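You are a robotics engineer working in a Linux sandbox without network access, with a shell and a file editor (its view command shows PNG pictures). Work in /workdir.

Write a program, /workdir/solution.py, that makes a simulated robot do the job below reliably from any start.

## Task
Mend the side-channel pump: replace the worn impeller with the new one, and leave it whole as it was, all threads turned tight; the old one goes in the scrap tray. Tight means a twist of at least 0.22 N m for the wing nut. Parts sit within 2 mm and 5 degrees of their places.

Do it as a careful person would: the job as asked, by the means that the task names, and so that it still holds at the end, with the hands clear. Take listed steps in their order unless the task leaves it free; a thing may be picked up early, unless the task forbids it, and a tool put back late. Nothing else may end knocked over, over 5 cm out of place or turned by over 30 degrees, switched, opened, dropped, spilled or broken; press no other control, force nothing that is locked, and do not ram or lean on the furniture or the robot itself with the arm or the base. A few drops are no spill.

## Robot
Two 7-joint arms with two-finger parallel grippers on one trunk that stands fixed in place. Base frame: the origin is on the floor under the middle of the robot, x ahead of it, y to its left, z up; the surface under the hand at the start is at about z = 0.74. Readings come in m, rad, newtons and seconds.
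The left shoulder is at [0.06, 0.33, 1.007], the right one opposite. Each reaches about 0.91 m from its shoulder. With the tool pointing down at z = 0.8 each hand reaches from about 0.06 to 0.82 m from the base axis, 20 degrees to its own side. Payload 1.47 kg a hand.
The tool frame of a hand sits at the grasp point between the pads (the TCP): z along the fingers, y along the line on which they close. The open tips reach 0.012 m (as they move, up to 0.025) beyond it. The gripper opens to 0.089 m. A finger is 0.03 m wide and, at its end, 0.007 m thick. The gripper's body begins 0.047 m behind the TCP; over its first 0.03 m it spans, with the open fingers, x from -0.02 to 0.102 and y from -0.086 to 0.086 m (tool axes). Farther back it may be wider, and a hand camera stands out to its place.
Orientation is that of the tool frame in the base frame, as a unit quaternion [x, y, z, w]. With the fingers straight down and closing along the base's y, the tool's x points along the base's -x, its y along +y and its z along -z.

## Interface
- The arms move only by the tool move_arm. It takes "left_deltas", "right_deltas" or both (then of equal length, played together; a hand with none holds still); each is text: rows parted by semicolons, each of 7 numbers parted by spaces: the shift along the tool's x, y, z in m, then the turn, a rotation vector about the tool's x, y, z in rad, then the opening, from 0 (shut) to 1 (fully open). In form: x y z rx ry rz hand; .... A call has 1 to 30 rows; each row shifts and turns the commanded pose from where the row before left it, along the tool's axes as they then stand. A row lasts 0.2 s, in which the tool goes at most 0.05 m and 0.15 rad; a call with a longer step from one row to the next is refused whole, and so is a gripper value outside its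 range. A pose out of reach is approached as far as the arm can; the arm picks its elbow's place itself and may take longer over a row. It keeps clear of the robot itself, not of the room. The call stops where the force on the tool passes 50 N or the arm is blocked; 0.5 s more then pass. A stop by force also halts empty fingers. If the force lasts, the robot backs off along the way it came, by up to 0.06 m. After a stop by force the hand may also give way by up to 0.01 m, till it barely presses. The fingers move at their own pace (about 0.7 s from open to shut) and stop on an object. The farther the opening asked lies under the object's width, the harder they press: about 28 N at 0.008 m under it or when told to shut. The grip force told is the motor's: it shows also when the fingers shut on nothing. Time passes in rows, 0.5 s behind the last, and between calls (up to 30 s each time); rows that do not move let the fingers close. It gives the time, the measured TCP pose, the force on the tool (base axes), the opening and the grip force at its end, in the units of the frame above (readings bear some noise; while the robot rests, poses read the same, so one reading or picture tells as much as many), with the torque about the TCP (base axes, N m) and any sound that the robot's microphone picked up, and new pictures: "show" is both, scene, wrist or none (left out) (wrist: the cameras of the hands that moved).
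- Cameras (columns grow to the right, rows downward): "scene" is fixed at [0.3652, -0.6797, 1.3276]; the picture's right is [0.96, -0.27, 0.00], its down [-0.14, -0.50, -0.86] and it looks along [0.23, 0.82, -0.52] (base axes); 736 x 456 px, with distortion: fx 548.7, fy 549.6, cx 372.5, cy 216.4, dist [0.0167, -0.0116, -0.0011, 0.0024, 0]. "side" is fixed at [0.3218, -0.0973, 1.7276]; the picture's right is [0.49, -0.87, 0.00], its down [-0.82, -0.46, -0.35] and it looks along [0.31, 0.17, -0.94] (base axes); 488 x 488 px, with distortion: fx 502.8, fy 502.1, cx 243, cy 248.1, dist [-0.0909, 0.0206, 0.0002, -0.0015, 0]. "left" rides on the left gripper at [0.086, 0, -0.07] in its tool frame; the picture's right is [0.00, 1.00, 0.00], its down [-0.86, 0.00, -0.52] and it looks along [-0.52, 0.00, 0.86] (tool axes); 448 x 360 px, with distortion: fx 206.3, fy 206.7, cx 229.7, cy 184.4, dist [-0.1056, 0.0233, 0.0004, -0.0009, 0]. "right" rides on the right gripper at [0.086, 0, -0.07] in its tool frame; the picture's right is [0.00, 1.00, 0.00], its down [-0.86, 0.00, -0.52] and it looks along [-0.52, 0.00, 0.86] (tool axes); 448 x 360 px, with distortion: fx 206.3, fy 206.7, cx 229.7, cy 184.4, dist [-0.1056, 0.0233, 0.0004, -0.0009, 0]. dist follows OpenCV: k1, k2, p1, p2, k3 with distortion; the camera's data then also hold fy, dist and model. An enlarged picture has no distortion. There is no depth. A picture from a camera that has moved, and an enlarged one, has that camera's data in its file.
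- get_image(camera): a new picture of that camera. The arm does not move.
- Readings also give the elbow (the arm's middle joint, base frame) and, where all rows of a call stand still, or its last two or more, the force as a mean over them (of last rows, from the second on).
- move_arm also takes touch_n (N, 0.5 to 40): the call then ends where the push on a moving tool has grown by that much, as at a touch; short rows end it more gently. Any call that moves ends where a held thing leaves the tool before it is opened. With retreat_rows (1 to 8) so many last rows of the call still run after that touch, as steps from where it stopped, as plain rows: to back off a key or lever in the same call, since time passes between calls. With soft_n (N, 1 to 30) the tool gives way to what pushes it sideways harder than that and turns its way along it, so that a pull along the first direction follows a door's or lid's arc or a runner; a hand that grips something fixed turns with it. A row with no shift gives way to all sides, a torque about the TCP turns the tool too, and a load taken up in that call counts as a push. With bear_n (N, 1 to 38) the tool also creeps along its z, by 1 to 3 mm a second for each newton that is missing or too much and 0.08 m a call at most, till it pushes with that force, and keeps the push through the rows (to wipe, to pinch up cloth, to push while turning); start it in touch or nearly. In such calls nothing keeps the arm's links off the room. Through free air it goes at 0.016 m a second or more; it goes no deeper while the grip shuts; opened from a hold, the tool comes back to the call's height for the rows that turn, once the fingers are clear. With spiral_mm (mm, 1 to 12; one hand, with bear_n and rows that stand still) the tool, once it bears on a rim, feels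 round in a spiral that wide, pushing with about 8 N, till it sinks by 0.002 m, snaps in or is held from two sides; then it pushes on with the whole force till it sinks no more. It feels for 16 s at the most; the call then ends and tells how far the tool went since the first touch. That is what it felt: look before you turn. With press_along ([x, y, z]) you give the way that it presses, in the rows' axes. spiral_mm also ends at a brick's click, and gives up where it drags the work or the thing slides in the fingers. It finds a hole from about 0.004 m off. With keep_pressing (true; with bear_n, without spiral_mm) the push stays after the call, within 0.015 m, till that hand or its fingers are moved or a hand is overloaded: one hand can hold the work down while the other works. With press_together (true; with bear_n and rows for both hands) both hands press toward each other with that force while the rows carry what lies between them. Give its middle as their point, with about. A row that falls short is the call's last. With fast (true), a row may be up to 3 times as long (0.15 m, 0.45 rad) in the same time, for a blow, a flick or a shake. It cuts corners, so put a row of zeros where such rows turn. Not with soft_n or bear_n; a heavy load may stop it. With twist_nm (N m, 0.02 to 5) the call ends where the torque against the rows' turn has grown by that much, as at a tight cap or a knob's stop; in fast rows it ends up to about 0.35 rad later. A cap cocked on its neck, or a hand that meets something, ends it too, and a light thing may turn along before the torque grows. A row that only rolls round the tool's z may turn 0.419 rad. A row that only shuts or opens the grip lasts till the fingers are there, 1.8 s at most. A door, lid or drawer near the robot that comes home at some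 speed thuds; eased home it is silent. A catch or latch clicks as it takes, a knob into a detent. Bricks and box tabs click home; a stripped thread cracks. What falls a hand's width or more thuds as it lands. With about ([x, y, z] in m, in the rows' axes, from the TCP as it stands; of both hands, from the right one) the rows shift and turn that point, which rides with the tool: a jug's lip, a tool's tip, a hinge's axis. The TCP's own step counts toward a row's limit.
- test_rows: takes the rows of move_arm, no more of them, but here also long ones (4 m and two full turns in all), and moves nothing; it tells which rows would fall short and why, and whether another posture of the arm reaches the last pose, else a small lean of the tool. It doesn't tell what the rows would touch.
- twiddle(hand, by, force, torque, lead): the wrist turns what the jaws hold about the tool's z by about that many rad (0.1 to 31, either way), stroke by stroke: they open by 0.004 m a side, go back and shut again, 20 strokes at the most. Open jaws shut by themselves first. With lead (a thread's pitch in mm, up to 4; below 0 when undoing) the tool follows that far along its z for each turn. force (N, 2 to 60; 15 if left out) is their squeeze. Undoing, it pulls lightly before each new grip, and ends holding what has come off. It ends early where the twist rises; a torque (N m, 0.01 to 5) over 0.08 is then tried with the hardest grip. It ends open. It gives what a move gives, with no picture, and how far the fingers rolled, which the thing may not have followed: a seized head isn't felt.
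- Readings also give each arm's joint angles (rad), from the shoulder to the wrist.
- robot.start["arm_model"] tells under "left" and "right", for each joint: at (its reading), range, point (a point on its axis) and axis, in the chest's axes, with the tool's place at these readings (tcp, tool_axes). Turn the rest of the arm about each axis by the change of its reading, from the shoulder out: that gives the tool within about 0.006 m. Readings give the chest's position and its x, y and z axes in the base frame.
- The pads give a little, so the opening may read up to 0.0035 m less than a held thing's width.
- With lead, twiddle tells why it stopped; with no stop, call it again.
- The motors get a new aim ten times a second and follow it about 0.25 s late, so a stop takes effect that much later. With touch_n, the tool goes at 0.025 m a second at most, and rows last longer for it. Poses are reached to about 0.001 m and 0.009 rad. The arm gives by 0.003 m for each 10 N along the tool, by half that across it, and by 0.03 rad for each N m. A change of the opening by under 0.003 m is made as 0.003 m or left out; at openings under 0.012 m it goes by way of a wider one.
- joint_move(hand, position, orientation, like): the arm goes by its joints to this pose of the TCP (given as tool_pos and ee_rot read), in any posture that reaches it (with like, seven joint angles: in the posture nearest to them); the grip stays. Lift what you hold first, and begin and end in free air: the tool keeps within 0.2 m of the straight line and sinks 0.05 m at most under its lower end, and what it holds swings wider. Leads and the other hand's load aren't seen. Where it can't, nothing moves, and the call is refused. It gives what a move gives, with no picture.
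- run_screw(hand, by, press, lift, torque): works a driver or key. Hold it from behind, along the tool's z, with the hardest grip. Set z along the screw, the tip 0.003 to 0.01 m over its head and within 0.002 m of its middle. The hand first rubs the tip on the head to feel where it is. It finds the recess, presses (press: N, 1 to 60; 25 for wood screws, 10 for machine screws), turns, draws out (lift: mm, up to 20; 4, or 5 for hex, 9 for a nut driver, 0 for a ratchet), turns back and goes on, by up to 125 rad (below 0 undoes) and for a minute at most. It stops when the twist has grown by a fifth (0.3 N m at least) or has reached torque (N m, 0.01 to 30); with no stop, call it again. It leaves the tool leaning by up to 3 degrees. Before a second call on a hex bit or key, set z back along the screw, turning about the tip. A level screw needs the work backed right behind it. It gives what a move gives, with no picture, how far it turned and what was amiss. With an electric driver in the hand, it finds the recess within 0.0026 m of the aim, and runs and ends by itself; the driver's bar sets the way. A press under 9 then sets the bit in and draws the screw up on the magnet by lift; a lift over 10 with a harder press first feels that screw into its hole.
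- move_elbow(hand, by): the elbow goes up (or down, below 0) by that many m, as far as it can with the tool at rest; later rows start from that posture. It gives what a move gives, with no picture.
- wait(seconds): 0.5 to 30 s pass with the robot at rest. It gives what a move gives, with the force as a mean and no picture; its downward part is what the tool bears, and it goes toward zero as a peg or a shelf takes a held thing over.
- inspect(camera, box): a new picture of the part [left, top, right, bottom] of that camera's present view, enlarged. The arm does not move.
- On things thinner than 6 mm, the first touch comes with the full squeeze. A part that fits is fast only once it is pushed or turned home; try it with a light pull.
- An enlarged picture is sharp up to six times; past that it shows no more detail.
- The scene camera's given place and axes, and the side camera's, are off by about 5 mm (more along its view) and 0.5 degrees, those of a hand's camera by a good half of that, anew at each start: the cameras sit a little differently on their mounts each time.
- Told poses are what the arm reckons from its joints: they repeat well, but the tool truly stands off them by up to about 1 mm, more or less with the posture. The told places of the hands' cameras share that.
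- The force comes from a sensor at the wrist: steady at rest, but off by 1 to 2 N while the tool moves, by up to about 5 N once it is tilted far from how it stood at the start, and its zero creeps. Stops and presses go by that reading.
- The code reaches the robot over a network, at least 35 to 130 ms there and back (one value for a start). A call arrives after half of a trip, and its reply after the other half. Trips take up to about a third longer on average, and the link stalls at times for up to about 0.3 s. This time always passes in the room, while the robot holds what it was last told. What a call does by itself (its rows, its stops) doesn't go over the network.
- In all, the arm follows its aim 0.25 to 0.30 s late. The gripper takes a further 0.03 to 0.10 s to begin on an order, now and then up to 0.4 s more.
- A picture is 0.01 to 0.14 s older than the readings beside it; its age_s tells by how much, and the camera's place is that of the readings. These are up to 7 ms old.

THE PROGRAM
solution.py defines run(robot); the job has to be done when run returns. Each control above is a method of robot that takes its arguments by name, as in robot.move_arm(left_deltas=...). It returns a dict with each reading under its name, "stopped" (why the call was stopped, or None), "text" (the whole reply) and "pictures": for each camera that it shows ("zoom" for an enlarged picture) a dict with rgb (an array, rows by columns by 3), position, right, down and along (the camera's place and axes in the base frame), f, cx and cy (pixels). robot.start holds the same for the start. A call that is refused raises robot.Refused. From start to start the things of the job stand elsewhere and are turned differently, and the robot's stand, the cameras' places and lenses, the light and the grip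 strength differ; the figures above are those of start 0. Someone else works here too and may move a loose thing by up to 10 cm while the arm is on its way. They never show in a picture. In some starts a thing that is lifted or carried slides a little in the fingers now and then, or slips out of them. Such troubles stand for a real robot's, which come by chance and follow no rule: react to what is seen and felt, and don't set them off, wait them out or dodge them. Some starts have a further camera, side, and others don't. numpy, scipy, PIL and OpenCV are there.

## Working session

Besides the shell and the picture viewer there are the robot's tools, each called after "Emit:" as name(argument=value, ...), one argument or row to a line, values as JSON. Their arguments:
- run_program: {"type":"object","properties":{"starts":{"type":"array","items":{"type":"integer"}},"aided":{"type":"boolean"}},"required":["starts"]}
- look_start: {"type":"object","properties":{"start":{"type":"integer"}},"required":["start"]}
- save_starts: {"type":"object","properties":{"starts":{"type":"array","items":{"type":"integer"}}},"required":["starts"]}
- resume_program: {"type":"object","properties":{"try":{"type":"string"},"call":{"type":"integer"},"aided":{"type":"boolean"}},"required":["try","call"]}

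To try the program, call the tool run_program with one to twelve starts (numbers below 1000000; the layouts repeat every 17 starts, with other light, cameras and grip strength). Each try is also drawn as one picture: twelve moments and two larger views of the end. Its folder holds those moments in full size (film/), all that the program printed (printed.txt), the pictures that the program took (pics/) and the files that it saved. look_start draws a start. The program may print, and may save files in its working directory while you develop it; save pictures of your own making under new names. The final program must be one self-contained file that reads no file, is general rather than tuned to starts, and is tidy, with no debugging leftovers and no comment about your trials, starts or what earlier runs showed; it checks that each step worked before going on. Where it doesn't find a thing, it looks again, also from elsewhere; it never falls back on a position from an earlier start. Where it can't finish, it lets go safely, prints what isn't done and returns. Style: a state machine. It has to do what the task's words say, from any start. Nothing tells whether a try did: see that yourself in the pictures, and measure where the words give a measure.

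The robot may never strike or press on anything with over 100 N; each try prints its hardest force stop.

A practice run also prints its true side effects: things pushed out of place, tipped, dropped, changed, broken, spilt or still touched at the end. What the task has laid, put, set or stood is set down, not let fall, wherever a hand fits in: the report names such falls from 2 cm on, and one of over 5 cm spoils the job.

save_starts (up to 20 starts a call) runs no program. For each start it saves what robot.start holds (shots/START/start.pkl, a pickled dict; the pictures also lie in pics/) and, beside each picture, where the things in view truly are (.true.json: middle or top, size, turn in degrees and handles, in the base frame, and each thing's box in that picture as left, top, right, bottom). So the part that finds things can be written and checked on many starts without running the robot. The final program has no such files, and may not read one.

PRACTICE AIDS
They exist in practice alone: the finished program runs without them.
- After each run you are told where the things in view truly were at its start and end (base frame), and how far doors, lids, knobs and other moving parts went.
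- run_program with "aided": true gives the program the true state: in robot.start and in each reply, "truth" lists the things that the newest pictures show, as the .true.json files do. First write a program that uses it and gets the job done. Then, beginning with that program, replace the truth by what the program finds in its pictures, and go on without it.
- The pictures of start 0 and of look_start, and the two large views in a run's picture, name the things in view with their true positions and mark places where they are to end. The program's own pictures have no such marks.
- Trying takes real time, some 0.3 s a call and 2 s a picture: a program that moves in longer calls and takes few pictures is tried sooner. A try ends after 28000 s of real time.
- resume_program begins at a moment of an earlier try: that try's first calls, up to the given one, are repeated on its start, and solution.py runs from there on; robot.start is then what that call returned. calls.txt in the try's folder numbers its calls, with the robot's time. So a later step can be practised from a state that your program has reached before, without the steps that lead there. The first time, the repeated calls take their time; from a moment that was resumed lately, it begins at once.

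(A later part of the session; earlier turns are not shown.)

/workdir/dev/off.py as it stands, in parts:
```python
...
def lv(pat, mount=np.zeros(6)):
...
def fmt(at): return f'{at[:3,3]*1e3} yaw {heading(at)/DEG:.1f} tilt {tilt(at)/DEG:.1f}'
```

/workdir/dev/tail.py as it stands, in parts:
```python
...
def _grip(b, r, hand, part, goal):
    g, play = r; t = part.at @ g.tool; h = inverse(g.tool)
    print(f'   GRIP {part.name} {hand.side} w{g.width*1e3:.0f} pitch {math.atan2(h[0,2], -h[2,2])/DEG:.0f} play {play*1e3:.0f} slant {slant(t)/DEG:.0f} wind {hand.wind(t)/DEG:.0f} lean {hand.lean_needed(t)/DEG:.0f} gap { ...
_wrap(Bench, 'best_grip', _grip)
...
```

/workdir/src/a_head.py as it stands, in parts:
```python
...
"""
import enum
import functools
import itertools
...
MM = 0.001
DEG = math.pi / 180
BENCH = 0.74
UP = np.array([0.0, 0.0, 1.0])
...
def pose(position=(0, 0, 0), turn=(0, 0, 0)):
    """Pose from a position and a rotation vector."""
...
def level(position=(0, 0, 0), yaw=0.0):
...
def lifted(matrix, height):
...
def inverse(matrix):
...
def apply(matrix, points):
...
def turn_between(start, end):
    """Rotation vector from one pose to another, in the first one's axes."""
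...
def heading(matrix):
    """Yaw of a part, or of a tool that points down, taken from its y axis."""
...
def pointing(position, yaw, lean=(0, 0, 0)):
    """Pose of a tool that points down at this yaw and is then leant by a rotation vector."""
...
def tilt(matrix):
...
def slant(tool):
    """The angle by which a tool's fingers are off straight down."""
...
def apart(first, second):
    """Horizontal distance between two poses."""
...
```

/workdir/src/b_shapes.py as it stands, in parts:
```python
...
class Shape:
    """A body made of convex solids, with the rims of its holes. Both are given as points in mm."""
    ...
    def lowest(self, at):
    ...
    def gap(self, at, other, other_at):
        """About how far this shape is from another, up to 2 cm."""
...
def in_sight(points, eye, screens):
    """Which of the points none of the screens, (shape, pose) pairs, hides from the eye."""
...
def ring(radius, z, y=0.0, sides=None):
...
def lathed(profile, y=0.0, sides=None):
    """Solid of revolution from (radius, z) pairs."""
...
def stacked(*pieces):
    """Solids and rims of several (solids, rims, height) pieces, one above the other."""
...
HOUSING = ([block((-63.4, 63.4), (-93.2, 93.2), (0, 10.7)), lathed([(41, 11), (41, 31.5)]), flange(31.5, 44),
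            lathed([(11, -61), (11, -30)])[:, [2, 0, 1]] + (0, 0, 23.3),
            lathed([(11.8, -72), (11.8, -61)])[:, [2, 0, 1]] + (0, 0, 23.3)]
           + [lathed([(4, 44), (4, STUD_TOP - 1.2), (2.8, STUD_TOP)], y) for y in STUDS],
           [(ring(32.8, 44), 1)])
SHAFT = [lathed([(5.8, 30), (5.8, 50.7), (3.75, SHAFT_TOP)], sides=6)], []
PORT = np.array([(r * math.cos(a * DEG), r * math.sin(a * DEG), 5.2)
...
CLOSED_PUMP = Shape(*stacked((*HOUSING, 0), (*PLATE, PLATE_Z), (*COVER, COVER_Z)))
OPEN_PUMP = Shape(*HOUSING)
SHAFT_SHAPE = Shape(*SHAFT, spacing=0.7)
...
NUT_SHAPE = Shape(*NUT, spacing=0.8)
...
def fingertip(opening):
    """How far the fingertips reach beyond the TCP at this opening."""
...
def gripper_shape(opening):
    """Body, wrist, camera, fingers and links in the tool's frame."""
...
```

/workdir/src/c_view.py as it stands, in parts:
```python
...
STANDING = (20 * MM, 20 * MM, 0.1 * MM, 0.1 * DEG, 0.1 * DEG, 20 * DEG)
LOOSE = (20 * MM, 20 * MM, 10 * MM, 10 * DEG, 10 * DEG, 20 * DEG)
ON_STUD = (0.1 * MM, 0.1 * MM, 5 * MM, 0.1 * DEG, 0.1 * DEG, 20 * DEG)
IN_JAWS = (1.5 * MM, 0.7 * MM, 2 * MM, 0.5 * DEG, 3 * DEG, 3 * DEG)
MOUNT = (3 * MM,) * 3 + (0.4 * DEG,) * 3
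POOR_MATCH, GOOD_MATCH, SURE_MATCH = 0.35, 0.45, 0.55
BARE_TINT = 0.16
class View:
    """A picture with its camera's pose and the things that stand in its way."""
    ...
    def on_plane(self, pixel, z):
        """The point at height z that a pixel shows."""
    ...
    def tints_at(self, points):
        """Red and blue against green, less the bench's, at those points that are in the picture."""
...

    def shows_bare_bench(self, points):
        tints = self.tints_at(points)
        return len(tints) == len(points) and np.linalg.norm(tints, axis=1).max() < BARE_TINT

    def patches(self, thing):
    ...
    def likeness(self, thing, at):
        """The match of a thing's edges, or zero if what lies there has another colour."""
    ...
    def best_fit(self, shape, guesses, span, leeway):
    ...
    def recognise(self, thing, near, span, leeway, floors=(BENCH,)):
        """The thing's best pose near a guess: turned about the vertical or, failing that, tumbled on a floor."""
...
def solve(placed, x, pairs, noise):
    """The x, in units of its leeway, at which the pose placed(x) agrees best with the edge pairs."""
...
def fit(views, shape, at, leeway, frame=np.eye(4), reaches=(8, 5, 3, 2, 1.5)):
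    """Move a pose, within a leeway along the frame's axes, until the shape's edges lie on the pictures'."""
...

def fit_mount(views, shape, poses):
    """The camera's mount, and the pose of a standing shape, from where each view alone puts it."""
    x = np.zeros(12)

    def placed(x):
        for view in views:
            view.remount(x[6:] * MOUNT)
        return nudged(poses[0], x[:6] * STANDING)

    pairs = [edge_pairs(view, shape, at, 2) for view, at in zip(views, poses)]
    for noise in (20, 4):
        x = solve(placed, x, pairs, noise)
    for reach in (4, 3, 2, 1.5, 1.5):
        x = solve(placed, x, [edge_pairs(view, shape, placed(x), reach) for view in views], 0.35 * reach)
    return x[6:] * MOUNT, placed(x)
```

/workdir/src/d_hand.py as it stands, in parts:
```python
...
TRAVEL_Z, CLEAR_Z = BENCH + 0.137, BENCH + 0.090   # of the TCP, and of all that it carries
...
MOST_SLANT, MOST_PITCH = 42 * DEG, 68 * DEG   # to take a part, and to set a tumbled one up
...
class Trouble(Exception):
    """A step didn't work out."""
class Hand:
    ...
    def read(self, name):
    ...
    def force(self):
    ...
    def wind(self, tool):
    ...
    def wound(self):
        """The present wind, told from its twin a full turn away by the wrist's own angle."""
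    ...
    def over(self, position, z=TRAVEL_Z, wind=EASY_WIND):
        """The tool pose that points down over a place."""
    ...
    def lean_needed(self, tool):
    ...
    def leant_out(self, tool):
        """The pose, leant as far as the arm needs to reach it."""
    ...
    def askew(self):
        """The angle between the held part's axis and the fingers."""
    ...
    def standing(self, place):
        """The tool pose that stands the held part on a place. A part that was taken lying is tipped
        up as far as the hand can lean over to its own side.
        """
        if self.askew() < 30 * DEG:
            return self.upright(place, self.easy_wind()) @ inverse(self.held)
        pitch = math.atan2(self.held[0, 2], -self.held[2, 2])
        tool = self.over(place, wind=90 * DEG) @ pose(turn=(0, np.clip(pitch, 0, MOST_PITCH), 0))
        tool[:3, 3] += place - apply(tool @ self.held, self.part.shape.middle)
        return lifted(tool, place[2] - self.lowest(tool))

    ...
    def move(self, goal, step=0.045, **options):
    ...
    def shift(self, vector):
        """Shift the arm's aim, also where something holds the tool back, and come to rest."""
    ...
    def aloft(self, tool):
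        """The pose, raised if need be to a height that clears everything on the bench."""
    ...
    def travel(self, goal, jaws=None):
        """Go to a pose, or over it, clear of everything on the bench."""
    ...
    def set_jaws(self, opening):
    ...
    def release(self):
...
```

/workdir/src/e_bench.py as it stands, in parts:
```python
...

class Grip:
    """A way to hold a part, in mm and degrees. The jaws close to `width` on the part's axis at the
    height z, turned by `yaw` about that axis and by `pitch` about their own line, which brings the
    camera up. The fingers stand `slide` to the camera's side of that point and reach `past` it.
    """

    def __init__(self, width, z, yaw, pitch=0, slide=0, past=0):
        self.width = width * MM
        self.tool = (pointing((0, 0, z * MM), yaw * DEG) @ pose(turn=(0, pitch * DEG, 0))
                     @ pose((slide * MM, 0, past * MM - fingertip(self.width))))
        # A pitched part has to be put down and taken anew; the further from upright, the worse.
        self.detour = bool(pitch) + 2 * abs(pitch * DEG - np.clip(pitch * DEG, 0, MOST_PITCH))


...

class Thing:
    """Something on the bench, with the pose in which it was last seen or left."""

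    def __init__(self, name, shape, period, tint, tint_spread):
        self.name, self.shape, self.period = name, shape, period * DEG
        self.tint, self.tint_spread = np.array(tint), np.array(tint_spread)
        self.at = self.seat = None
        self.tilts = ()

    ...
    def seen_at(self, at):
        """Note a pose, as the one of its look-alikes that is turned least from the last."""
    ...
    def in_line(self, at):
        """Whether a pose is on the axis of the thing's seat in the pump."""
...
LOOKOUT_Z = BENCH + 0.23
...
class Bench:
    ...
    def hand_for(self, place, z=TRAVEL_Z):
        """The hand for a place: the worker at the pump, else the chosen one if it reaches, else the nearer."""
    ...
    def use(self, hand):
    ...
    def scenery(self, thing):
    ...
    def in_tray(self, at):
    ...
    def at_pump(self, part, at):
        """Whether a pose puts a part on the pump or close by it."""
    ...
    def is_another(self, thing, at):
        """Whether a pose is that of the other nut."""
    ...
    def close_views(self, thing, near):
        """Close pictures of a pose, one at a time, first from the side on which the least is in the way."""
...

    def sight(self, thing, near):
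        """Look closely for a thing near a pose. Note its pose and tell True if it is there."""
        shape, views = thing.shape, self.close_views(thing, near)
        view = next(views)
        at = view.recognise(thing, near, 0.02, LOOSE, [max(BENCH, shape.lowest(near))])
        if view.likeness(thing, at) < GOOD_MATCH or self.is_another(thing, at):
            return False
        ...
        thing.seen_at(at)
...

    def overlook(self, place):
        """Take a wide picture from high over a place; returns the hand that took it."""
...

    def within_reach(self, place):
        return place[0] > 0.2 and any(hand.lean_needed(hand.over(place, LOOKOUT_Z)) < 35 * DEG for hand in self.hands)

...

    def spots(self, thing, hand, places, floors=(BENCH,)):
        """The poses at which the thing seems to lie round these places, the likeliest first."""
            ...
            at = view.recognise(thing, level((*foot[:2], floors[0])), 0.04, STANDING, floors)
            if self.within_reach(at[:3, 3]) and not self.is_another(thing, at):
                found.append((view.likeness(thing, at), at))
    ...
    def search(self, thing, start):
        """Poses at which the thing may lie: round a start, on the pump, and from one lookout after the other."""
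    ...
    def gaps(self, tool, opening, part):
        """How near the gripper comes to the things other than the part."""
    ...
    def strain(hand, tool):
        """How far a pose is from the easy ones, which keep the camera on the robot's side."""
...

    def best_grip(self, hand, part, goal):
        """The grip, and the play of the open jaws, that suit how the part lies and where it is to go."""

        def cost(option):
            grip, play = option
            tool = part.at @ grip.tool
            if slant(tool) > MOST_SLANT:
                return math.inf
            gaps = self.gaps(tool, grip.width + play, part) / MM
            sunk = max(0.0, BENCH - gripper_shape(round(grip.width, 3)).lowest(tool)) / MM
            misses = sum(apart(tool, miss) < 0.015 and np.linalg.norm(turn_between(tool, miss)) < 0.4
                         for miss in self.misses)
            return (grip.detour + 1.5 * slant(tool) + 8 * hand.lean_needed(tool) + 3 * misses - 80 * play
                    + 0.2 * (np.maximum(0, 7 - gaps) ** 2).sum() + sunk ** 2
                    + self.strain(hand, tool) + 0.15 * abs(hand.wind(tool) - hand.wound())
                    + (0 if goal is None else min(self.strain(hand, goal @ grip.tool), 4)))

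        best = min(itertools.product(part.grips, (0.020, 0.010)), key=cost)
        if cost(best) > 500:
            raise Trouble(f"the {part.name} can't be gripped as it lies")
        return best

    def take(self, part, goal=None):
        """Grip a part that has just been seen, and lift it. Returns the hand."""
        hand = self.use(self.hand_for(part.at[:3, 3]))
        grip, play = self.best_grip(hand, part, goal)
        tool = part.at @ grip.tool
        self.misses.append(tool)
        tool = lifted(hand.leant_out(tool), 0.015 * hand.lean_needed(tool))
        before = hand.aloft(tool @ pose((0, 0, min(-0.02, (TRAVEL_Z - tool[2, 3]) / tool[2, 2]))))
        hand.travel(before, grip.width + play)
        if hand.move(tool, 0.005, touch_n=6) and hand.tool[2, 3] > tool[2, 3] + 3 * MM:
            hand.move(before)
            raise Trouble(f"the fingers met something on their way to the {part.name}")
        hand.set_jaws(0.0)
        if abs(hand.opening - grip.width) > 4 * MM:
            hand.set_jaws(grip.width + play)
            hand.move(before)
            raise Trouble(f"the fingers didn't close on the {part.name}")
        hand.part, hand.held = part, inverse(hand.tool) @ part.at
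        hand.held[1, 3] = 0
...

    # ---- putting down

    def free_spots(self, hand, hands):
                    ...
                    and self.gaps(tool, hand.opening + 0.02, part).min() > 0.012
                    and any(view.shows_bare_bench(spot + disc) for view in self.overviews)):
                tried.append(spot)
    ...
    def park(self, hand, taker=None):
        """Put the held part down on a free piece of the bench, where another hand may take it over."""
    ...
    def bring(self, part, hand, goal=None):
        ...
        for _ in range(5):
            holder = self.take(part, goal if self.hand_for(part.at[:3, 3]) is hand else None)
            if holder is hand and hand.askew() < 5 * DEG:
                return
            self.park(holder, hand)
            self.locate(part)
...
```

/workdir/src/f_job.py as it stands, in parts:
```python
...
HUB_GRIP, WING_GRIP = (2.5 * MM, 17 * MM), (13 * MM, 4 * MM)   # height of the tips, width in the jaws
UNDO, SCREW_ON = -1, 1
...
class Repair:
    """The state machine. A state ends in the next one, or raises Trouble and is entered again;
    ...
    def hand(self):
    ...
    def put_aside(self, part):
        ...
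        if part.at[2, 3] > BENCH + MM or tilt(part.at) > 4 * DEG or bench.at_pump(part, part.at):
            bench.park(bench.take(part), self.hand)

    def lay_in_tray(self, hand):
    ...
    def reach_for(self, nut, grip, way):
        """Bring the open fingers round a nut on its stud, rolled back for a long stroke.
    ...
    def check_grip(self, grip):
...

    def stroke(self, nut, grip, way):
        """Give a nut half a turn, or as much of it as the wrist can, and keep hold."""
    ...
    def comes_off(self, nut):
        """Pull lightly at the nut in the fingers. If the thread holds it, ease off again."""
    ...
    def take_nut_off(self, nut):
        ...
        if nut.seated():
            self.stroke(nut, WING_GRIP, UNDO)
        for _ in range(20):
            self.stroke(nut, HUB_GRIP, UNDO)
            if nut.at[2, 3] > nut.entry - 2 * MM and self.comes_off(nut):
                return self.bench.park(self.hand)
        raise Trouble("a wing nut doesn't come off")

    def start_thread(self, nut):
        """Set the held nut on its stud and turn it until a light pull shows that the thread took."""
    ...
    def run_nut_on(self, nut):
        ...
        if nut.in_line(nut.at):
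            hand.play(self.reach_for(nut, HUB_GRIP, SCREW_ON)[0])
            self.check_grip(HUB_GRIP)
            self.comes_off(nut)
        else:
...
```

View /workdir/tmp/m.png

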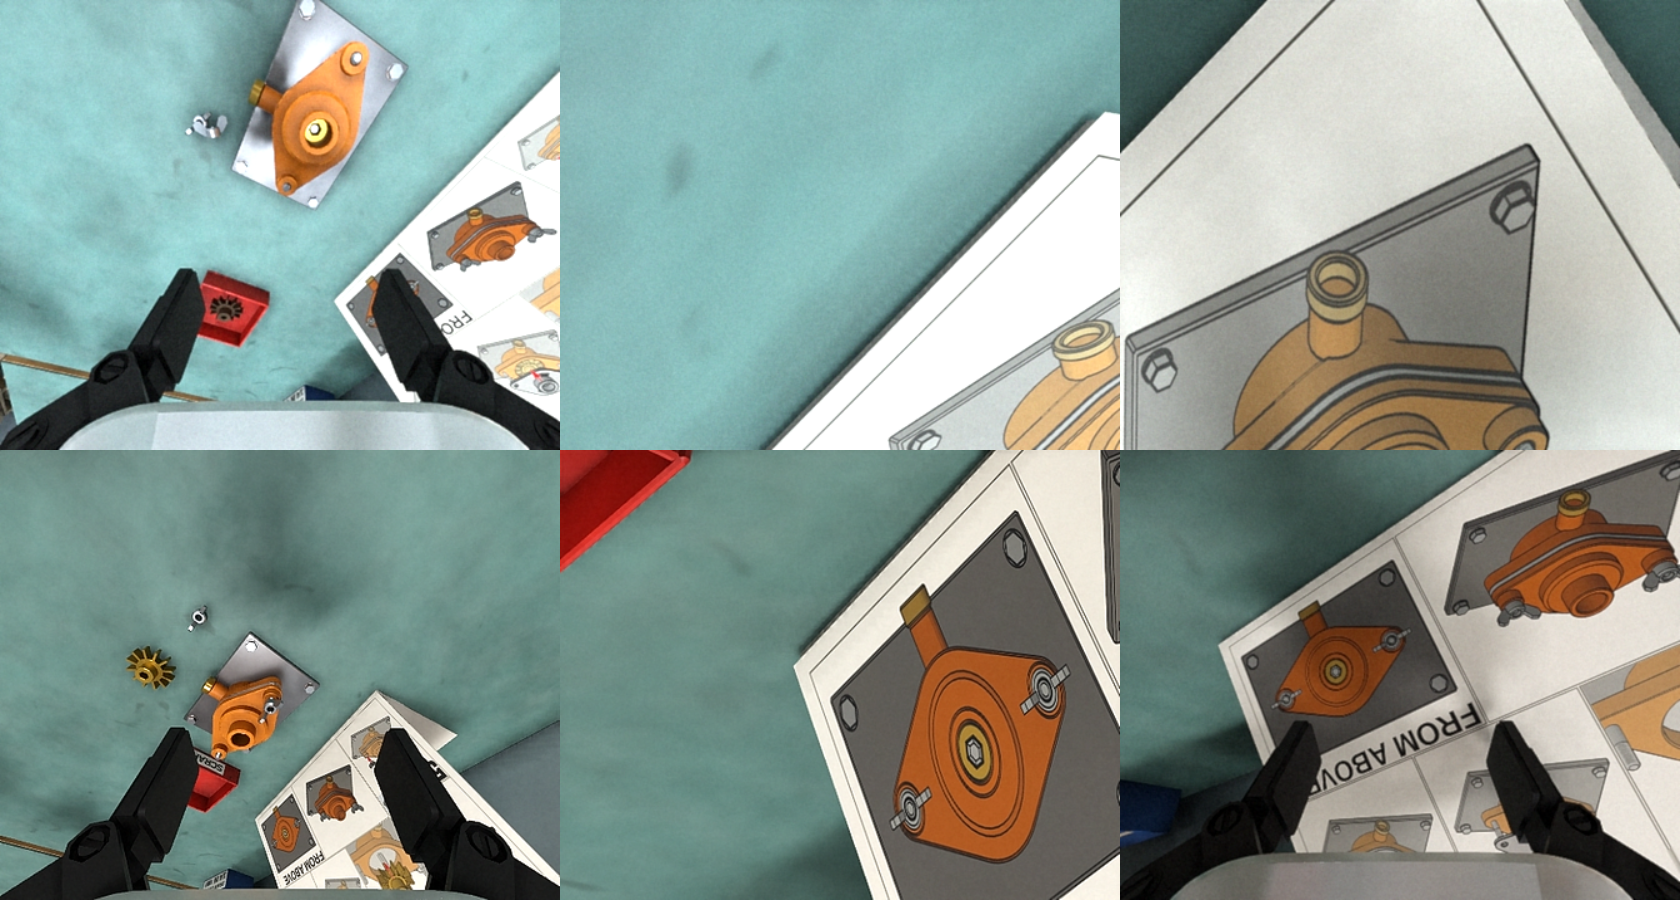

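```bash
cd /workdir && cp -r src tmp/src_ctx6 && python - <<'E'
import re
def sub(path, old, new):
    s=open(path).read(); assert s.count(old)==1, (path, s.count(old), old[:60]); open(path,'w').write(s.replace(old,new))

sub('src/a_head.py','import enum\n','import collections\nimport enum\n')

# shapes: bolts
sub('src/b_shapes.py','''SHAFT = [lathed''','''BOLTS = [lathed([(8.5, 10), (8.5, 17)]) + (x, y, 0) for x in (-51, 51) for y in (-83, 83)], []
SHAFT = [lathed''')
sub('src/b_shapes.py','OPEN_PUMP = Shape(*HOUSING)','OPEN_PUMP = Shape(*stacked((*HOUSING, 0), (*BOLTS, 0)))')

# view
sub('src/c_view.py','''IN_JAWS =''','''SEEN_BEFORE = (5 * MM,) * 3 + (3 * DEG,) * 3
IN_JAWS =''')
sub('src/c_view.py','''    def shows_bare_bench(self, points):
        tints = self.tints_at(points)
        return len(tints) == len(points) and np.linalg.norm(tints, axis=1).max() < BARE_TINT
''','''    def bare_share(self, points):
        """The share of the points at which the picture shows the bare bench."""
        return (np.linalg.norm(self.tints_at(points), axis=1) < BARE_TINT).sum() / max(1, len(points))
''')
sub('src/c_view.py','''def fit_mount(views''','''def crossing(views, points):
    """Where the views' lines of sight to their points come nearest to each other."""
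    rays = [(point - view.eye) / np.linalg.norm(point - view.eye) for view, point in zip(views, points)]
    across = [np.eye(3) - np.outer(ray, ray) for ray in rays]
    return np.linalg.solve(sum(across), sum(matrix @ view.eye for matrix, view in zip(across, views)))


def fit_mount(views''')

# hand
sub('src/d_hand.py','''        pitch = math.atan2(self.held[0, 2], -self.held[2, 2])
''','''        pitch = math.atan2(self.held[0, 2], -self.held[2, 2]) if abs(self.held[1, 2]) < 0.4 else 0.0
''')

# bench
s=open('src/e_bench.py').read()
a=s.index('class Grip:'); b=s.index('class Thing:')
s=s[:a]+'''# A way to hold a part: the width in the jaws and how far it may differ, the tool's pose in the part's
# frame, and the cost of having to put the part down and take it anew before it can be fitted.
Grip = collections.namedtuple("Grip", "width slack tool detour")


def axis_grip(width, z, yaw, pitch=0, slide=0, past=0):
    """A grip given in mm and degrees. The jaws close to `width` on the part's axis at the height z,
    turned by `yaw` about that axis and by `pitch` about their own line, which brings the camera up.
    The fingers stand `slide` to the camera's side of that point and reach `past` it.
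    """
    tool = (pointing((0, 0, z * MM), yaw * DEG) @ pose(turn=(0, pitch * DEG, 0))
            @ pose((slide * MM, 0, past * MM - fingertip(width * MM))))
    left_tipped = abs(pitch * DEG - np.clip(pitch * DEG, 0, MOST_PITCH))
    return Grip(width * MM, 4 * MM, tool, 4 * bool(pitch) + 2 * left_tipped)


def boss_grips(width, z, yaws=range(0, 360, 10)):
    """Grips of a round boss from above, with the fingertips at the height z; the straight ones first."""
    return [axis_grip(width, z + 9 * abs(math.sin(pitch * DEG)), yaw, pitch, 6 * np.sign(pitch))
            for pitch in (0, 12, -12, 24, -24) for yaw in yaws]


def pinches(shape, at):
    """Grips of any two facing spots of a shape as it lies. They get a hemmed-in part into the open."""
    for yaw, pitch in itertools.product(range(0, 360, 15), (0, 30, -30)):
        frame = inverse(at) @ pointing(apply(at, shape.middle), yaw * DEG) @ pose(turn=(0, pitch * DEG, 0))
        points = apply(inverse(frame), shape.points)
        for slide, depth in itertools.product((-11, 0, 11), (6, 10, 14, 18)):
            tips = np.array([slide * MM, 0, points[:, 2].min() + depth * MM])
            between = points[(abs(points[:, 0] - tips[0]) < 0.016) & (points[:, 2] < tips[2])] - tips
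            if not len(between):
                continue
            low, high = between[:, 1].min(), between[:, 1].max()
            spots = np.array([between[abs(between[:, 1] - side) < MM].mean(0) for side in (low, high)])
            skew = math.atan2(np.linalg.norm((spots[1] - spots[0])[::2]), high - low)
            inset = min(0.015 - abs(spots[:, 0]).max(), -spots[:, 2].max(), 5 * MM)
            if skew < 30 * DEG and inset > 2 * MM and 3 * MM < high - low < 0.066:
                tool = frame @ pose(tips + (0, (low + high) / 2, -fingertip(high - low)))
                yield Grip(high - low, 0.4 * (high - low), tool, 13 + 5 * skew - 0.7 * inset / MM)


IMPELLER_GRIPS = (boss_grips(24, 16)
                  + [axis_grip(24, 29.5, yaw, pitch, 0, 6) for yaw in range(0, 360, 15) for pitch in (90, -90)]
                  + [axis_grip(62.5, 6.7, yaw, pitch, 0, 6) for yaw in range(15, 360, 30)
                     for pitch in (45, 70, 125, 145, 160, -45, -160)])
NUT_GRIPS = (boss_grips(17, 2.5, (0, 180))
             + [axis_grip(17, 5, yaw, pitch, 8 * np.sign(pitch), 3)
                for yaw in (0, 180) for pitch in (60, 90, -60, -90)]
             + [axis_grip(38.8, 16, yaw, *way) for yaw in (90, 270)
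                for way in ((107, -4, 2.3), (119, 0, 3.5), (135, 7, 2), (-119, 0, 3.5),
                            *((pitch, 0, 5) for pitch in (-80, -45, -12, 12, 35, 60, 80, 160)))])


'''+s[b:]

a=s.index('    def sight(self'); b=s.index('    def overlook(self')
s=s[:a]+'''    def grounded(self, thing, at, eye):
        """The pose, slid along the line of sight onto the bench or the tray's floor; None if the
        thing has to be resting on something else.
        """
        floor = BENCH + (4 * MM if thing is not self.tray and self.in_tray(at) else 0)
        if tilt(at) < 4 * DEG:
            at = level(at[:3, 3], heading(at))
        sight, drop = at[:3, 3] - eye, floor - thing.shape.lowest(at)
        at = pose(sight * drop / sight[2]) @ at
        sunk = any(thing.shape.gap(at, *other) < -3 * MM for other in self.scenery(thing))
        return at if abs(drop) < (3 * MM if sunk else 0.012) else None

    def sight(self, thing, near):
        """Look closely for a thing near a pose. Note its pose and tell True if it is there."""
        shape, views = thing.shape, self.close_views(thing, near)
        view = next(views)
        at = view.recognise(thing, near, 0.02, LOOSE, [max(BENCH, shape.lowest(near))])
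        if view.likeness(thing, at) < GOOD_MATCH or self.is_another(thing, at):
            return False
        standing = self.grounded(thing, at, view.eye) if tilt(at) < 4 * DEG else None
        if standing is not None:
            at = fit([view], shape, standing, STANDING)
        elif not thing.in_line(at):
            second = next(views)
            again = second.best_fit(shape, [at], 0.012, SEEN_BEFORE)
            if view.likeness(thing, at) + second.likeness(thing, again) < GOOD_MATCH + SURE_MATCH:
                return False
            middles = apply(at, shape.middle), apply(again, shape.middle)
            at = pose(crossing((view, second), middles) - middles[0]) @ at
            lying = self.grounded(thing, at, (view.eye + second.eye) / 2)
            at = at if lying is None else lying
        thing.seen_at(at)
        return True

'''+s[b:]

a=s.index('    def within_reach(self'); b=s.index('    def spots(self')
s=s[:a]+'''    def may_lie(self, thing, view, place):
        """Whether a place is within reach, and is not one of the drawings on the leaflet behind the pump."""
        if place[0] < 0.2 or all(hand.lean_needed(hand.over(place, LOOKOUT_Z)) > 35 * DEG for hand in self.hands):
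            return False
        if self.pump.at is None or place[0] < self.pump.at[0, 3] + 0.07:
            return True
        around = ring(thing.shape.radius + 0.008, 0, sides=32) + (*place[:2], BENCH)
        return view.bare_share(around[in_sight(around, view.eye, view.screens + self.scenery(thing))]) > 0.5

    def patches(self, thing):
        """Places in the last wide picture that have the thing's colour and aren't on other, larger things."""
        view = self.overviews[-1]
        screens = view.screens + [(shape, at) for shape, at in self.scenery(thing) if shape is not NUT_SHAPE]
        places = (view.on_plane(pixel, BENCH + thing.shape.middle[2]) for pixel in view.patches(thing))
        return itertools.islice((place for place in places if self.may_lie(thing, view, place)
                                 and in_sight(place[None], view.eye, screens)[0]), 5)

'''+s[b:]
s=s.replace("if self.within_reach(at[:3, 3]) and not self.is_another(thing, at):","if self.may_lie(thing, view, at[:3, 3]) and not self.is_another(thing, at):")

a=s.index('    def best_grip(self'); b=s.index('    # ---- putting down')
s=s[:a]+'''    def best_grip(self, hand, part, goal):
        """The grip, and the play of the open jaws, that suit how the part lies and where it is to go."""

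        def effort(grip, play):
            tool = part.at @ grip.tool
            if slant(tool) > MOST_SLANT:
                return math.inf
            misses = sum(apart(tool, miss) < 0.015 and np.linalg.norm(turn_between(tool, miss)) < 0.4
                         for miss in self.misses)
            return (grip.detour + 1.5 * slant(tool) + 8 * hand.lean_needed(tool) + 5 * misses - 80 * play
                    + self.strain(hand, tool) + 0.15 * abs(hand.wind(tool) - hand.wound())
                    + (0 if goal is None else min(self.strain(hand, goal @ grip.tool), 4)))

        def risk(grip, play):
            tool = part.at @ grip.tool
            shut = [gripper_shape(round(grip.width, 3)).lowest(tool) - BENCH, *self.gaps(tool, grip.width, part)]
            return (0.2 * (np.maximum(0, 7 - self.gaps(tool, grip.width + play, part) / MM) ** 2).sum()
                    + 2 * (min(0, *shut) / MM) ** 2)

        options = itertools.product([*part.grips, *pinches(part.shape, part.at)], (0.020, 0.010))
        best, least = None, 500
        for cost, option in sorted(((effort(*option), option) for option in options), key=lambda pair: pair[0]):
            if cost < least and cost + risk(*option) < least:
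                best, least = option, cost + risk(*option)
        if best is None:
            raise Trouble(f"the {part.name} can't be gripped as it lies")
        return best

    def take(self, hand, part, goal=None):
        """Grip a part that has just been seen, and lift it. Tell whether it is held squarely."""
        grip, play = self.best_grip(self.use(hand), part, goal)
        tool = part.at @ grip.tool
        self.misses.append(tool)
        tool = lifted(hand.leant_out(tool), 0.015 * hand.lean_needed(tool))
        before = hand.aloft(tool @ pose((0, 0, min(-0.02, (TRAVEL_Z - tool[2, 3]) / tool[2, 2]))))
        hand.travel(before, grip.width + play)
        if hand.move(tool, 0.005, touch_n=6) and hand.tool[2, 3] > tool[2, 3] + 3 * MM:
            hand.move(before)
            raise Trouble(f"the fingers met something on their way to the {part.name}")
        hand.set_jaws(0.0)
        if abs(hand.opening - grip.width) > grip.slack:
            hand.set_jaws(grip.width + play)
            hand.move(before)
            raise Trouble(f"the fingers didn't close on the {part.name}")
        hand.part, hand.held = part, inverse(hand.tool) @ part.at
        hand.held[1, 3] = inverse(grip.tool)[1, 3]
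        self.lift_off(hand)
        self.misses.clear()
        return not grip.detour and hand.askew() < 5 * DEG

    def lift_off(self, hand):
        """If the held part is at the pump, draw it up, clear of the studs or the shaft."""
        part = hand.part
        if not self.at_pump(part, hand.tool @ hand.held):
            return
        way = hand.tool[:3, 2] / hand.tool[2, 2] if slant(hand.tool) > 20 * DEG else UP
        for _ in range(4):
            rise = max(0.0, part.entry + 4 * MM - hand.lowest(hand.tool))
            if not hand.move(hand.leant_out(pose(rise * way) @ hand.tool), 0.005, touch_n=15):
                return
            hand.shift(np.array([*np.clip(0.2 * MM * hand.force[:2], -MM, MM), -MM]))
        hand.release()
        raise Trouble(f"the {part.name} sticks")

'''+s[b:]
s=s.replace("any(view.shows_bare_bench(spot + disc) for view in self.overviews)","any(view.bare_share(spot + disc) == 1 for view in self.overviews)")
s=s.replace('''            holder = self.take(part, goal if self.hand_for(part.at[:3, 3]) is hand else None)
            if holder is hand and hand.askew() < 5 * DEG:
                return
''','''            holder = self.hand_for(part.at[:3, 3])
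            if self.take(holder, part, goal if holder is hand else None) and holder is hand:
                return
''')
open('src/e_bench.py','w').write(s)

sub('src/f_job.py','''            bench.park(bench.take(part), self.hand)
''','''            hand = bench.hand_for(part.at[:3, 3])
            bench.take(hand, part)
            bench.park(hand, self.hand)
''')
sub('src/f_job.py','''            self.stroke(nut, WING_GRIP, UNDO)
        for _ in range(20):
            self.stroke(nut, HUB_GRIP, UNDO)
            if nut.at[2, 3] > nut.entry - 2 * MM and self.comes_off(nut):
                return self.bench.park(self.hand)
''','''            self.stroke(nut, WING_GRIP, UNDO)
        else:
            self.grip_hub(nut)
        for _ in range(20):
            if nut.at[2, 3] > nut.entry - 2 * MM and self.comes_off(nut):
                return self.bench.park(self.hand)
            self.stroke(nut, HUB_GRIP, UNDO)
''')
sub('src/f_job.py','''            hand.play(self.reach_for(nut, HUB_GRIP, SCREW_ON)[0])
            self.check_grip(HUB_GRIP)
''','''            self.grip_hub(nut)
''')
sub('src/f_job.py','''    def stroke(self''','''    def grip_hub(self, nut):
        self.hand.play(self.reach_for(nut, HUB_GRIP, SCREW_ON)[0])
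        self.check_grip(HUB_GRIP)

    def stroke(self''')
E
sed -i 's/pitch {math.atan2(h\[0,2\], -h\[2,2\])\/DEG:.0f} play/pitch {math.atan2(h[0,2], -h[2,2])\/DEG:.0f} det {g.detour:.1f} play/' dev/tail.py
cat > dev/fake.py <<'E'
import os
os.environ['SRC']='a_head b_shapes c_view d_hand e_bench f_job'
exec(open('/workdir/dev/off.py').read())
class Fake:
    Refused=ValueError
    def __init__(s): s.start=pickle.load(open('/workdir/shots/0/start.pkl','rb'))
def load(run, call):
    f=sorted(glob.glob(f'/workdir/runs/{run}/state_{call:04d}_*.pkl'))[-1]; st=pickle.load(open(f,'rb'))
    rep=Repair(Fake()); b=rep.bench
    for t,(at,seat) in zip(b.things,st['things']): t.at=at; t.seat=seat
    if st.get('pump_open',True): b.pump.shape=OPEN_PUMP
    b.overviews=[lv(f'{run}/v{i:03d}')[0] for i in st['overviews']]
    return rep,b,st
def show(b,hand,part,r):
    g,play=r; t=part.at@g.tool; h=inverse(g.tool)
    print(f'GRIP {part.name} w{g.width*1e3:.1f} det {g.detour:.1f} pitch {math.atan2(h[0,2], -h[2,2])/DEG:.0f} ax_y {h[1,2]:.2f} play {play*1e3:.0f} slant {slant(t)/DEG:.0f} wind {hand.wind(t)/DEG:.0f} gap {b.gaps(t, g.width+play, part).min()*1e3:.1f} shut {b.gaps(t, g.width, part).min()*1e3:.1f} low {gripper_shape(round(g.width,3)).lowest(t)*1e3:.1f}', (t[:3,3]-apply(part.at,part.shape.middle))*1e3)
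E
cat > tmp/t1.py <<'E'
exec(open('/workdir/dev/fake.py').read())
for run,call in (('019_start106',80),('019_start111',320),('019_start117',366),('019_start103',400)):
    rep,b,st=load(run,call); nut=b.nuts[st['nuts'][0]]; h=b.hands[0]
    print(run,fmt(nut.at), len(list(pinches(nut.shape,nut.at))))
    for k in range(4):
        t0=time.time(); r=b.best_grip(h,nut,None); print(f'{time.time()-t0:.1f}s',end=' '); show(b,h,nut,r); b.misses.append(nut.at@r[0].tool)
rep,b,st=load('019_start103',127); h=b.hands[0]
t0=time.time(); r=b.best_grip(h,b.worn,None); print(f'{time.time()-t0:.1f}s',end=' '); show(b,h,b.worn,r)
rep,b,st=load('019_start103',103); h=b.hands[0]
t0=time.time(); r=b.best_grip(h,b.cover,None); print(f'{time.time()-t0:.1f}s',end=' '); show(b,h,b.cover,r)
E
python tmp/t1.py
```

```text
019_start106 [616.06 180.68 751.94] yaw 126.8 tilt 119.0 142
1.0s GRIP wing nut w33.3 det 12.1 pitch 125 ax_y 0.53 play 20 slant 0 wind 90 gap 7.6 shut 8.4 low 741.3 [-0.19 11.44 18.86]
1.0s GRIP wing nut w33.3 det 12.1 pitch -125 ax_y -0.53 play 20 slant 0 wind 270 gap 7.6 shut 8.4 low 741.3 [-0.19 11.44 18.86]
0.9s GRIP wing nut w17.6 det 11.2 pitch -146 ax_y 0.81 play 20 slant 0 wind 165 gap 13.9 shut 15.0 low 741.3 [-7.26  9.43 19.39]
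1.3s GRIP wing nut w17.3 det 12.5 pitch -163 ax_y -0.87 play 20 slant 30 wind 330 gap 10.4 shut 11.2 low 740.0 [ 3.31  3.11 22.25]
019_start111 [523.86  34.31 748.37] yaw 117.5 tilt 86.3 176
1.1s GRIP wing nut w31.1 det 12.5 pitch 84 ax_y 0.80 play 20 slant 0 wind 32 gap 4.6 shut 1.1 low 740.5 [ 0.    2.17 16.08]
3.4s GRIP wing nut w31.1 det 12.5 pitch -84 ax_y -0.80 play 20 slant 0 wind 212 gap 4.6 shut 1.1 low 740.5 [ 0.    2.17 16.08]
3.7s GRIP wing nut w28.2 det 13.9 pitch -51 ax_y 0.92 play 20 slant 30 wind 92 gap 6.6 shut -1.1 low 745.2 [-0.17  2.14 25.07]
3.3s GRIP wing nut w36.2 det 12.7 pitch 86 ax_y -0.37 play 20 slant 0 wind 316 gap 4.0 shut -1.0 low 740.5 [-4.56 10.17 15.71]
019_start117 [558.25 111.43 762.56] yaw 123.3 tilt 142.9 150
4.2s GRIP wing nut w31.0 det 11.5 pitch 166 ax_y -0.57 play 10 slant 0 wind 25 gap -0.7 shut -1.1 low 749.6 [ 0.   -2.67 19.98]
3.7s GRIP wing nut w31.0 det 11.5 pitch -166 ax_y 0.57 play 10 slant 0 wind 205 gap -0.7 shut -1.1 low 749.6 [ 0.   -2.67 19.98]
3.7s GRIP wing nut w31.0 det 11.5 pitch 166 ax_y -0.57 play 10 slant 0 wind 25 gap -0.7 shut -1.1 low 749.6 [ 0.   -2.67 19.98]
4.1s GRIP wing nut w31.0 det 11.5 pitch -166 ax_y 0.57 play 10 slant 0 wind 205 gap -0.7 shut -1.1 low 749.6 [ 0.   -2.67 19.98]
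019_start103 [524.07  45.46 740.02] yaw -34.2 tilt 0.0 208
0.1s GRIP wing nut w17.0 det 0.0 pitch -0 ax_y -0.00 play 20 slant 0 wind 177 gap 20.0 shut 20.0 low 742.5 [-0.   0.  17.1]
0.2s GRIP wing nut w38.8 det 4.0 pitch 12 ax_y -0.00 play 20 slant 12 wind 87 gap 15.7 shut 17.7 low 748.0 [ 2.22  3.27 24.19]
0.2s GRIP wing nut w38.8 det 4.4 pitch -12 ax_y -0.00 play 20 slant 12 wind 88 gap 20.0 shut 20.0 low 748.0 [-2.23 -3.27 24.19]
0.2s GRIP wing nut w38.8 det 4.0 pitch 12 ax_y -0.00 play 20 slant 12 wind 268 gap 20.0 shut 20.0 low 748.0 [-2.23 -3.27 24.19]
0.6s GRIP worn impeller w24.0 det 0.0 pitch -0 ax_y 0.00 play 20 slant 0 wind 34 gap 4.0 shut 2.5 low 786.5 [ 0.    0.   26.92]
0.3s GRIP cover w36.0 det 0.0 pitch -0 ax_y 0.00 play 20 slant 0 wind 34 gap 10.7 shut 8.1 low 810.5 [ 0.    0.   26.76]
```

```bash
cd /workdir && cat > tmp/t2.py <<'E'
exec(open('/workdir/dev/fake.py').read())
import re
for run in sorted(glob.glob('/workdir/runs/019_*')):
    run=os.path.basename(run); L=open(f'/workdir/runs/{run}/printed.txt').read().split('\n'); call=0; n=0; done=set()
    for i,l in enumerate(L):
        if l.startswith('=='): call=int(l.split()[3])
        if 'SIGHT' in l and 'match' in L[i-1] and 'match' in L[i-2]:
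            v1,v2=[int(re.search(r'match v(\d+)',x).group(1)) for x in L[i-2:i]]
            rec=[x for x in L[i-12:i] if f'recog v{v1} ' in x][-1]
            name=re.search(r'recog v\d+ ([a-z ]+) \[',rec).group(1)
            p=np.array([float(x) for x in re.search(r'\[(.*?)\]',rec).group(1).split()])*MM
            key=(name,tuple((p*50).round()))
            if key in done: continue
            done.add(key)
            rep,b,st=load(run,call)
            thing={t.name:t for t in b.things}[name]
            if name=='wing nut': thing=b.nuts[st['nuts'][0]] if st['nuts'] else b.nuts[1]
            y,t=map(float,re.search(r'y(\S+) t(\S+)',rec).groups())
            views=[lv(f'{run}/v{k:03d}')[0] for k in (v1,v2)]
            b.close_views=lambda th,near: iter(views)
            mid=views[0].on_plane(views[0].size/2, p[2] if t>60 else p[2]+thing.shape.middle[2])
            near=level((*mid[:2],max(BENCH,p[2]-(0.013 if t>60 else 0))),y*DEG)
            _l=View.likeness; log=[]
            def like(v,th,at): r=_l(v,th,at); log.append(r); return r
            View.likeness=like
            r=b.sight(thing,near); View.likeness=_l
            print(run[-3:],v1,name,'old',l.split()[-0:4][2:4],'new',r,np.round(log[-2:],2),(apply(thing.at,thing.shape.middle)*1e3).round(1) if r else '', f'{tilt(thing.at)/DEG:.1f} low {thing.shape.lowest(thing.at)*1e3:.1f}' if r else '', l[l.index('[('):])
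E
python tmp/t2.py
```

```text
103 23 worn impeller old ['impeller', 'True'] new False [0.28 0.28]   [([0.556, -0.076, 0.758], 102.0, 145)]
103 61 wing nut old ['nut', 'True'] new True [0.72 0.78] [627.5 122.6 760.4] 0.5 low 749.9 [([0.628, 0.121, 0.76], 27.0, 0), ([0.67, -0.012, 0.819], 170.0, 0)]
106 20 wing nut old ['nut', 'True'] new True [0.71 0.74] [608.9 175.3 746.9] 119.3 low 740.0 [([0.72, 0.312, 0.818], -90.0, 0), ([0.609, 0.174, 0.747], -52.0, 119)]
111 56 cover old ['True', '[522.6'] new True [0.51 0.67] [516.3 136.7 776.4] 15.2 low 745.5 [([0.516, 0.137, 0.775], -97.0, 25)]
111 62 wing nut old ['nut', 'False'] new False [0.48 0.33]   [([0.504, 0.041, 0.75], -118.0, 0), ([0.518, 0.043, 0.749], -142.0, 87)]
111 81 wing nut old ['nut', 'True'] new False [0.67 0.67]   [([0.504, 0.041, 0.75], -118.0, 0), ([0.518, 0.043, 0.749], -142.0, 87)]
113 30 worn impeller old ['impeller', 'True'] new False [0.31 0.31]   [([0.627, 0.057, 0.785], -73.0, 61)]
113 33 worn impeller old ['impeller', 'False'] new True [0.32 0.47] [512.1 -60.3 754. ] 0.0 low 740.0 [([0.51, -0.06, 0.754], -87.0, 0)]
117 42 wing nut old ['nut', 'True'] new True [0.71 0.66] [518.6 139.3 748.5] 89.9 low 740.0 [([0.52, 0.139, 0.748], -69.0, 90), ([0.481, 0.151, 0.75], -94.0, 0)]
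117 48 cover old ['True', '[525.4'] new True [0.81 0.81] [522.   96.3 767.1] 11.4 low 740.0 [([0.523, 0.097, 0.767], -80.0, 12)]
117 90 wing nut old ['nut', 'True'] new True [0.69 0.62] [556.2 105.6 754.3] 143.0 low 740.0 [([0.494, 0.244, 0.75], -12.0, 0), ([0.557, 0.106, 0.754], -45.0, 142)]
```

```bash
cd /workdir && python - <<'E'
def sub(path, old, new):
    s=open(path).read(); assert s.count(old)==1, (path, s.count(old), old[:60]); open(path,'w').write(s.replace(old,new))
sub('src/c_view.py','''SEEN_BEFORE = (5 * MM,) * 3 + (3 * DEG,) * 3
''','')
sub('src/e_bench.py','''            second = next(views)
            again = second.best_fit(shape, [at], 0.012, SEEN_BEFORE)
            if view.likeness(thing, at) + second.likeness(thing, again) < GOOD_MATCH + SURE_MATCH:
                return False
            middles = apply(at, shape.middle), apply(again, shape.middle)
            at = pose(crossing((view, second), middles) - middles[0]) @ at
''','''            second = next(views)
            poses = at, second.best_fit(shape, [at], 0.012, LOOSE)
            likeness = view.likeness(thing, poses[0]), second.likeness(thing, poses[1])
            if sum(likeness) < GOOD_MATCH + SURE_MATCH:
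                return False
            at = poses[np.argmax(likeness)]
            middle = crossing((view, second), [apply(each, shape.middle) for each in poses])
            at = pose(middle - apply(at, shape.middle)) @ at
''')
sub('tmp/t2.py',"max(BENCH,p[2]-(0.013 if t>60 else 0))","max(BENCH,float(re.search(r'low (\S+)',l).group(1))*MM if 'low' in l else p[2]-(0.013 if t>60 else 0))")
E
python tmp/t2.py 2>&1 | grep -v Warn | cut -c1-170
```

```text
103 23 worn impeller old ['impeller', 'True'] new True [0.63 0.59] [555.5 -77.8 757.9] 144.9 low 740.0 [([0.556, -0.076, 0.758], 102.0, 145)]
103 61 wing nut old ['nut', 'True'] new True [0.71 0.77] [627.5 122.6 760.4] 0.4 low 750.0 [([0.628, 0.121, 0.76], 27.0, 0), ([0.67, -0.012, 0.819], 170.0, 0)]
106 20 wing nut old ['nut', 'True'] new True [0.71 0.74] [608.9 175.3 746.8] 119.1 low 740.0 [([0.72, 0.312, 0.818], -90.0, 0), ([0.609, 0.174, 0.747], -52.0, 119)]
111 56 cover old ['True', '[522.6'] new True [0.57 0.76] [517.  138.5 775.6] 24.7 low 740.0 [([0.516, 0.137, 0.775], -97.0, 25)]
111 62 wing nut old ['nut', 'False'] new False [0.48 0.33]   [([0.504, 0.041, 0.75], -118.0, 0), ([0.518, 0.043, 0.749], -142.0, 87)]
111 81 wing nut old ['nut', 'True'] new False [0.67 0.67]   [([0.504, 0.041, 0.75], -118.0, 0), ([0.518, 0.043, 0.749], -142.0, 87)]
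113 30 worn impeller old ['impeller', 'True'] new True [0.54 0.57] [626.7  57.9 785.1] 61.1 low 750.4 [([0.627, 0.057, 0.785], -73.0, 61)]
113 33 worn impeller old ['impeller', 'False'] new True [0.32 0.47] [512.1 -60.3 754. ] 0.0 low 740.0 [([0.51, -0.06, 0.754], -87.0, 0)]
117 42 wing nut old ['nut', 'True'] new True [0.71 0.67] [518.6 139.3 748.5] 89.9 low 740.0 [([0.52, 0.139, 0.748], -69.0, 90), ([0.481, 0.151, 0.75], -94.0, 0)]
117 48 cover old ['True', '[525.4'] new True [0.81 0.81] [522.   96.3 767.2] 11.5 low 740.0 [([0.523, 0.097, 0.767], -80.0, 12)]
117 90 wing nut old ['nut', 'True'] new True [0.69 0.61] [556.2 105.4 754.4] 143.0 low 740.0 [([0.494, 0.244, 0.75], -12.0, 0), ([0.557, 0.106, 0.754], -45.0, 142)]<stdin>:20: SyntaxWarning: invalid escape sequence '\S'
```

```bash
cd /workdir && for r in 016_start18 016_start63 014_start0; do echo "## $r"; grep -nE -B5 -A2 "left the tool|slipped" runs/$r/printed.txt | cut -c1-190 | head -16; done
```

```text
## 016_start18
78-    #57 101.3 l comes_off<take_nut_off n1 p[670.3 -13.  841.8] u301.3 l0.7 F[-1.6 -2.8 -0.1] Tz0.01 w16.8 e41 j[ 0.8  1.1 -0.6] 
79-    #58 104.1 l reach_for<stroke n9 p[671.1 -11.6 842.7] u120.3 l0.0 F[-0.2 -0.1 -0.1] Tz0.0 w46.7 e3 j[ 0.5  1.  -0. ] 
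80-    #59 107.0 l stroke<take_nut_off n10 p[670.3 -11.8 842.4] u301.2 l0.3 F[-0.1  0.2 -0.3] Tz0.01 w16.8 e38 j[ 0.7  1.1 -0.5] 
81-    #60 108.2 l shift<comes_off n3 p[671.  -11.6 846.7] u301.0 l0.3 F[-0.21 -0.09 -0.32] Tz0.0 w16.8 e37 j[ 0.7  1.1 -0.5] 
82-    #61 109.2 l travel<set_down n2 p[670.7 -11.3 877. ] u301.0 l0.3 F[-0.2 -0.4 -0.1] Tz0.0 w16.8 e32 j[ 0.7  1.  -0.5] 
83:      ! 62 move_arm ['heard: thud', 'stopped in row 5 (left hand): the held thing left the tool']
84:trouble: the wing nut slipped out of the fingers
85-    #63 112.3 l set_jaws<empty_hands n1 p[540.   44.8 877. ] u300.9 l0.2 F[-0.1  -0.09  0.18] Tz0.0 w46.4 e68 j[ 1.1  0.5 -0.7] 
86-== undo_nuts call 63 t=112.3 real 154
## 016_start63
155-    #123 230.2 l take<put_aside n4 p[619.3 149.2 814.8] u327.9 l0.7 F[0.4 0.3 0.4] Tz0.0 w61.9 e21 j[ 0.5  0.6 -0.2] 
156-    #124 231.7 l set_jaws<take n1 p[619.5 149.5 814.9] u327.8 l0.7 F[0.51 0.4  0.35] Tz-0.04 w41.8 e21 j[ 0.5  0.6 -0.2] 
157-    #125 233.9 l lift_off<take n8 p[620.  149.6 851.7] u327.8 l0.6 F[ 0.4  0.3 -3.5] Tz-0.01 w41.8 e19 j[ 0.5  0.5 -0.2] 
158-    #126 234.8 l travel<set_down n1 p[619.8 149.  876.9] u327.9 l0.6 F[ 0.4  0.3 -2.9] Tz-0.01 w41.8 e18 j[ 0.5  0.5 -0.2] 
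159-    #127 237.0 l travel<set_down n8 p[570.  359.8 877.4] u325.0 l0.2 F[ 0.1  0.1 -3.2] Tz0.01 w41.8 e23 j[ 0.3  0.3 -0.4] 
160:      ! 128 move_arm ['heard: thud', 'stopped in row 4 (left hand): the held thing left the tool']
161:trouble: the port plate slipped out of the fingers
162-    #129 239.5 l set_jaws<empty_hands n1 p[570.4 360.1 816.9] u325.0 l0.3 F[0.29 0.27 0.47] Tz0.0 w47.2 e31 j[ 0.3  0.4 -0.3] 
163-== lift_plate call 129 t=239.5 real 338
## 014_start0
427-    #297 520.8 l lift_off<empty_hands n2 p[619.9  90.3 837.6] u312.1 l0.1 F[-0.3  0.3  1.2] Tz-0.09 w16.7 STOP
428-      ! 298 move_arm ['stops so far: 2, the hardest at 64 N']
429-    #298 522.0 l shift<lift_off n3 p[619.9  90.3 837.6] u312.1 l0.1 F[-0.69  0.56  2.58] Tz-0.03 w16.7 
430-trouble: the wing nut sticks
431-      ! 299 move_arm ['stops so far: 3, the hardest at 64 N', 'stopped in row 2 (left hand): the force on the tool passed its limit at 50 N (the readings are from after the stop); the co
432:trouble: the wing nut slipped out of the fingers
433-      ! 300 move_arm ['stops so far: 3, the hardest at 64 N']
434-    #300 524.3 l set_jaws<empty_hands n1 p[619.6  92.5 849.4] u312.0 l0.9 F[-0.31  0.01  0.54] Tz0.02 w47.3 
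--
452-    #308 533.2 l lift_off<take n2 p[619.9  91.3 837.8] u312.4 l0.6 F[1.1 0.5 0.7] Tz0.06 w16.7 STOP
453-      ! 309 move_arm ['stops so far: 3, the hardest at 64 N']
454-    #309 534.4 l shift<lift_off n3 p[619.9  91.2 837.8] u312.4 l0.6 F[-0.44  2.84  2.71] Tz-0.03 w16.7 
455-      ! 310 move_arm ['stops so far: 3, the hardest at 64 N']
456-    #310 535.4 l lift_off<take n2 p[619.8  91.2 837.8] u312.4 l0.8 F[  6.4  -1.7 -11.8] Tz0.02 w16.7 
457:      ! 311 move_arm ['stops so far: 3, the hardest at 64 N', 'stopped in row 2 (left hand): the held thing left the tool; the commanded pose is now the measured one']
458:trouble: the wing nut slipped out of the fingers
```

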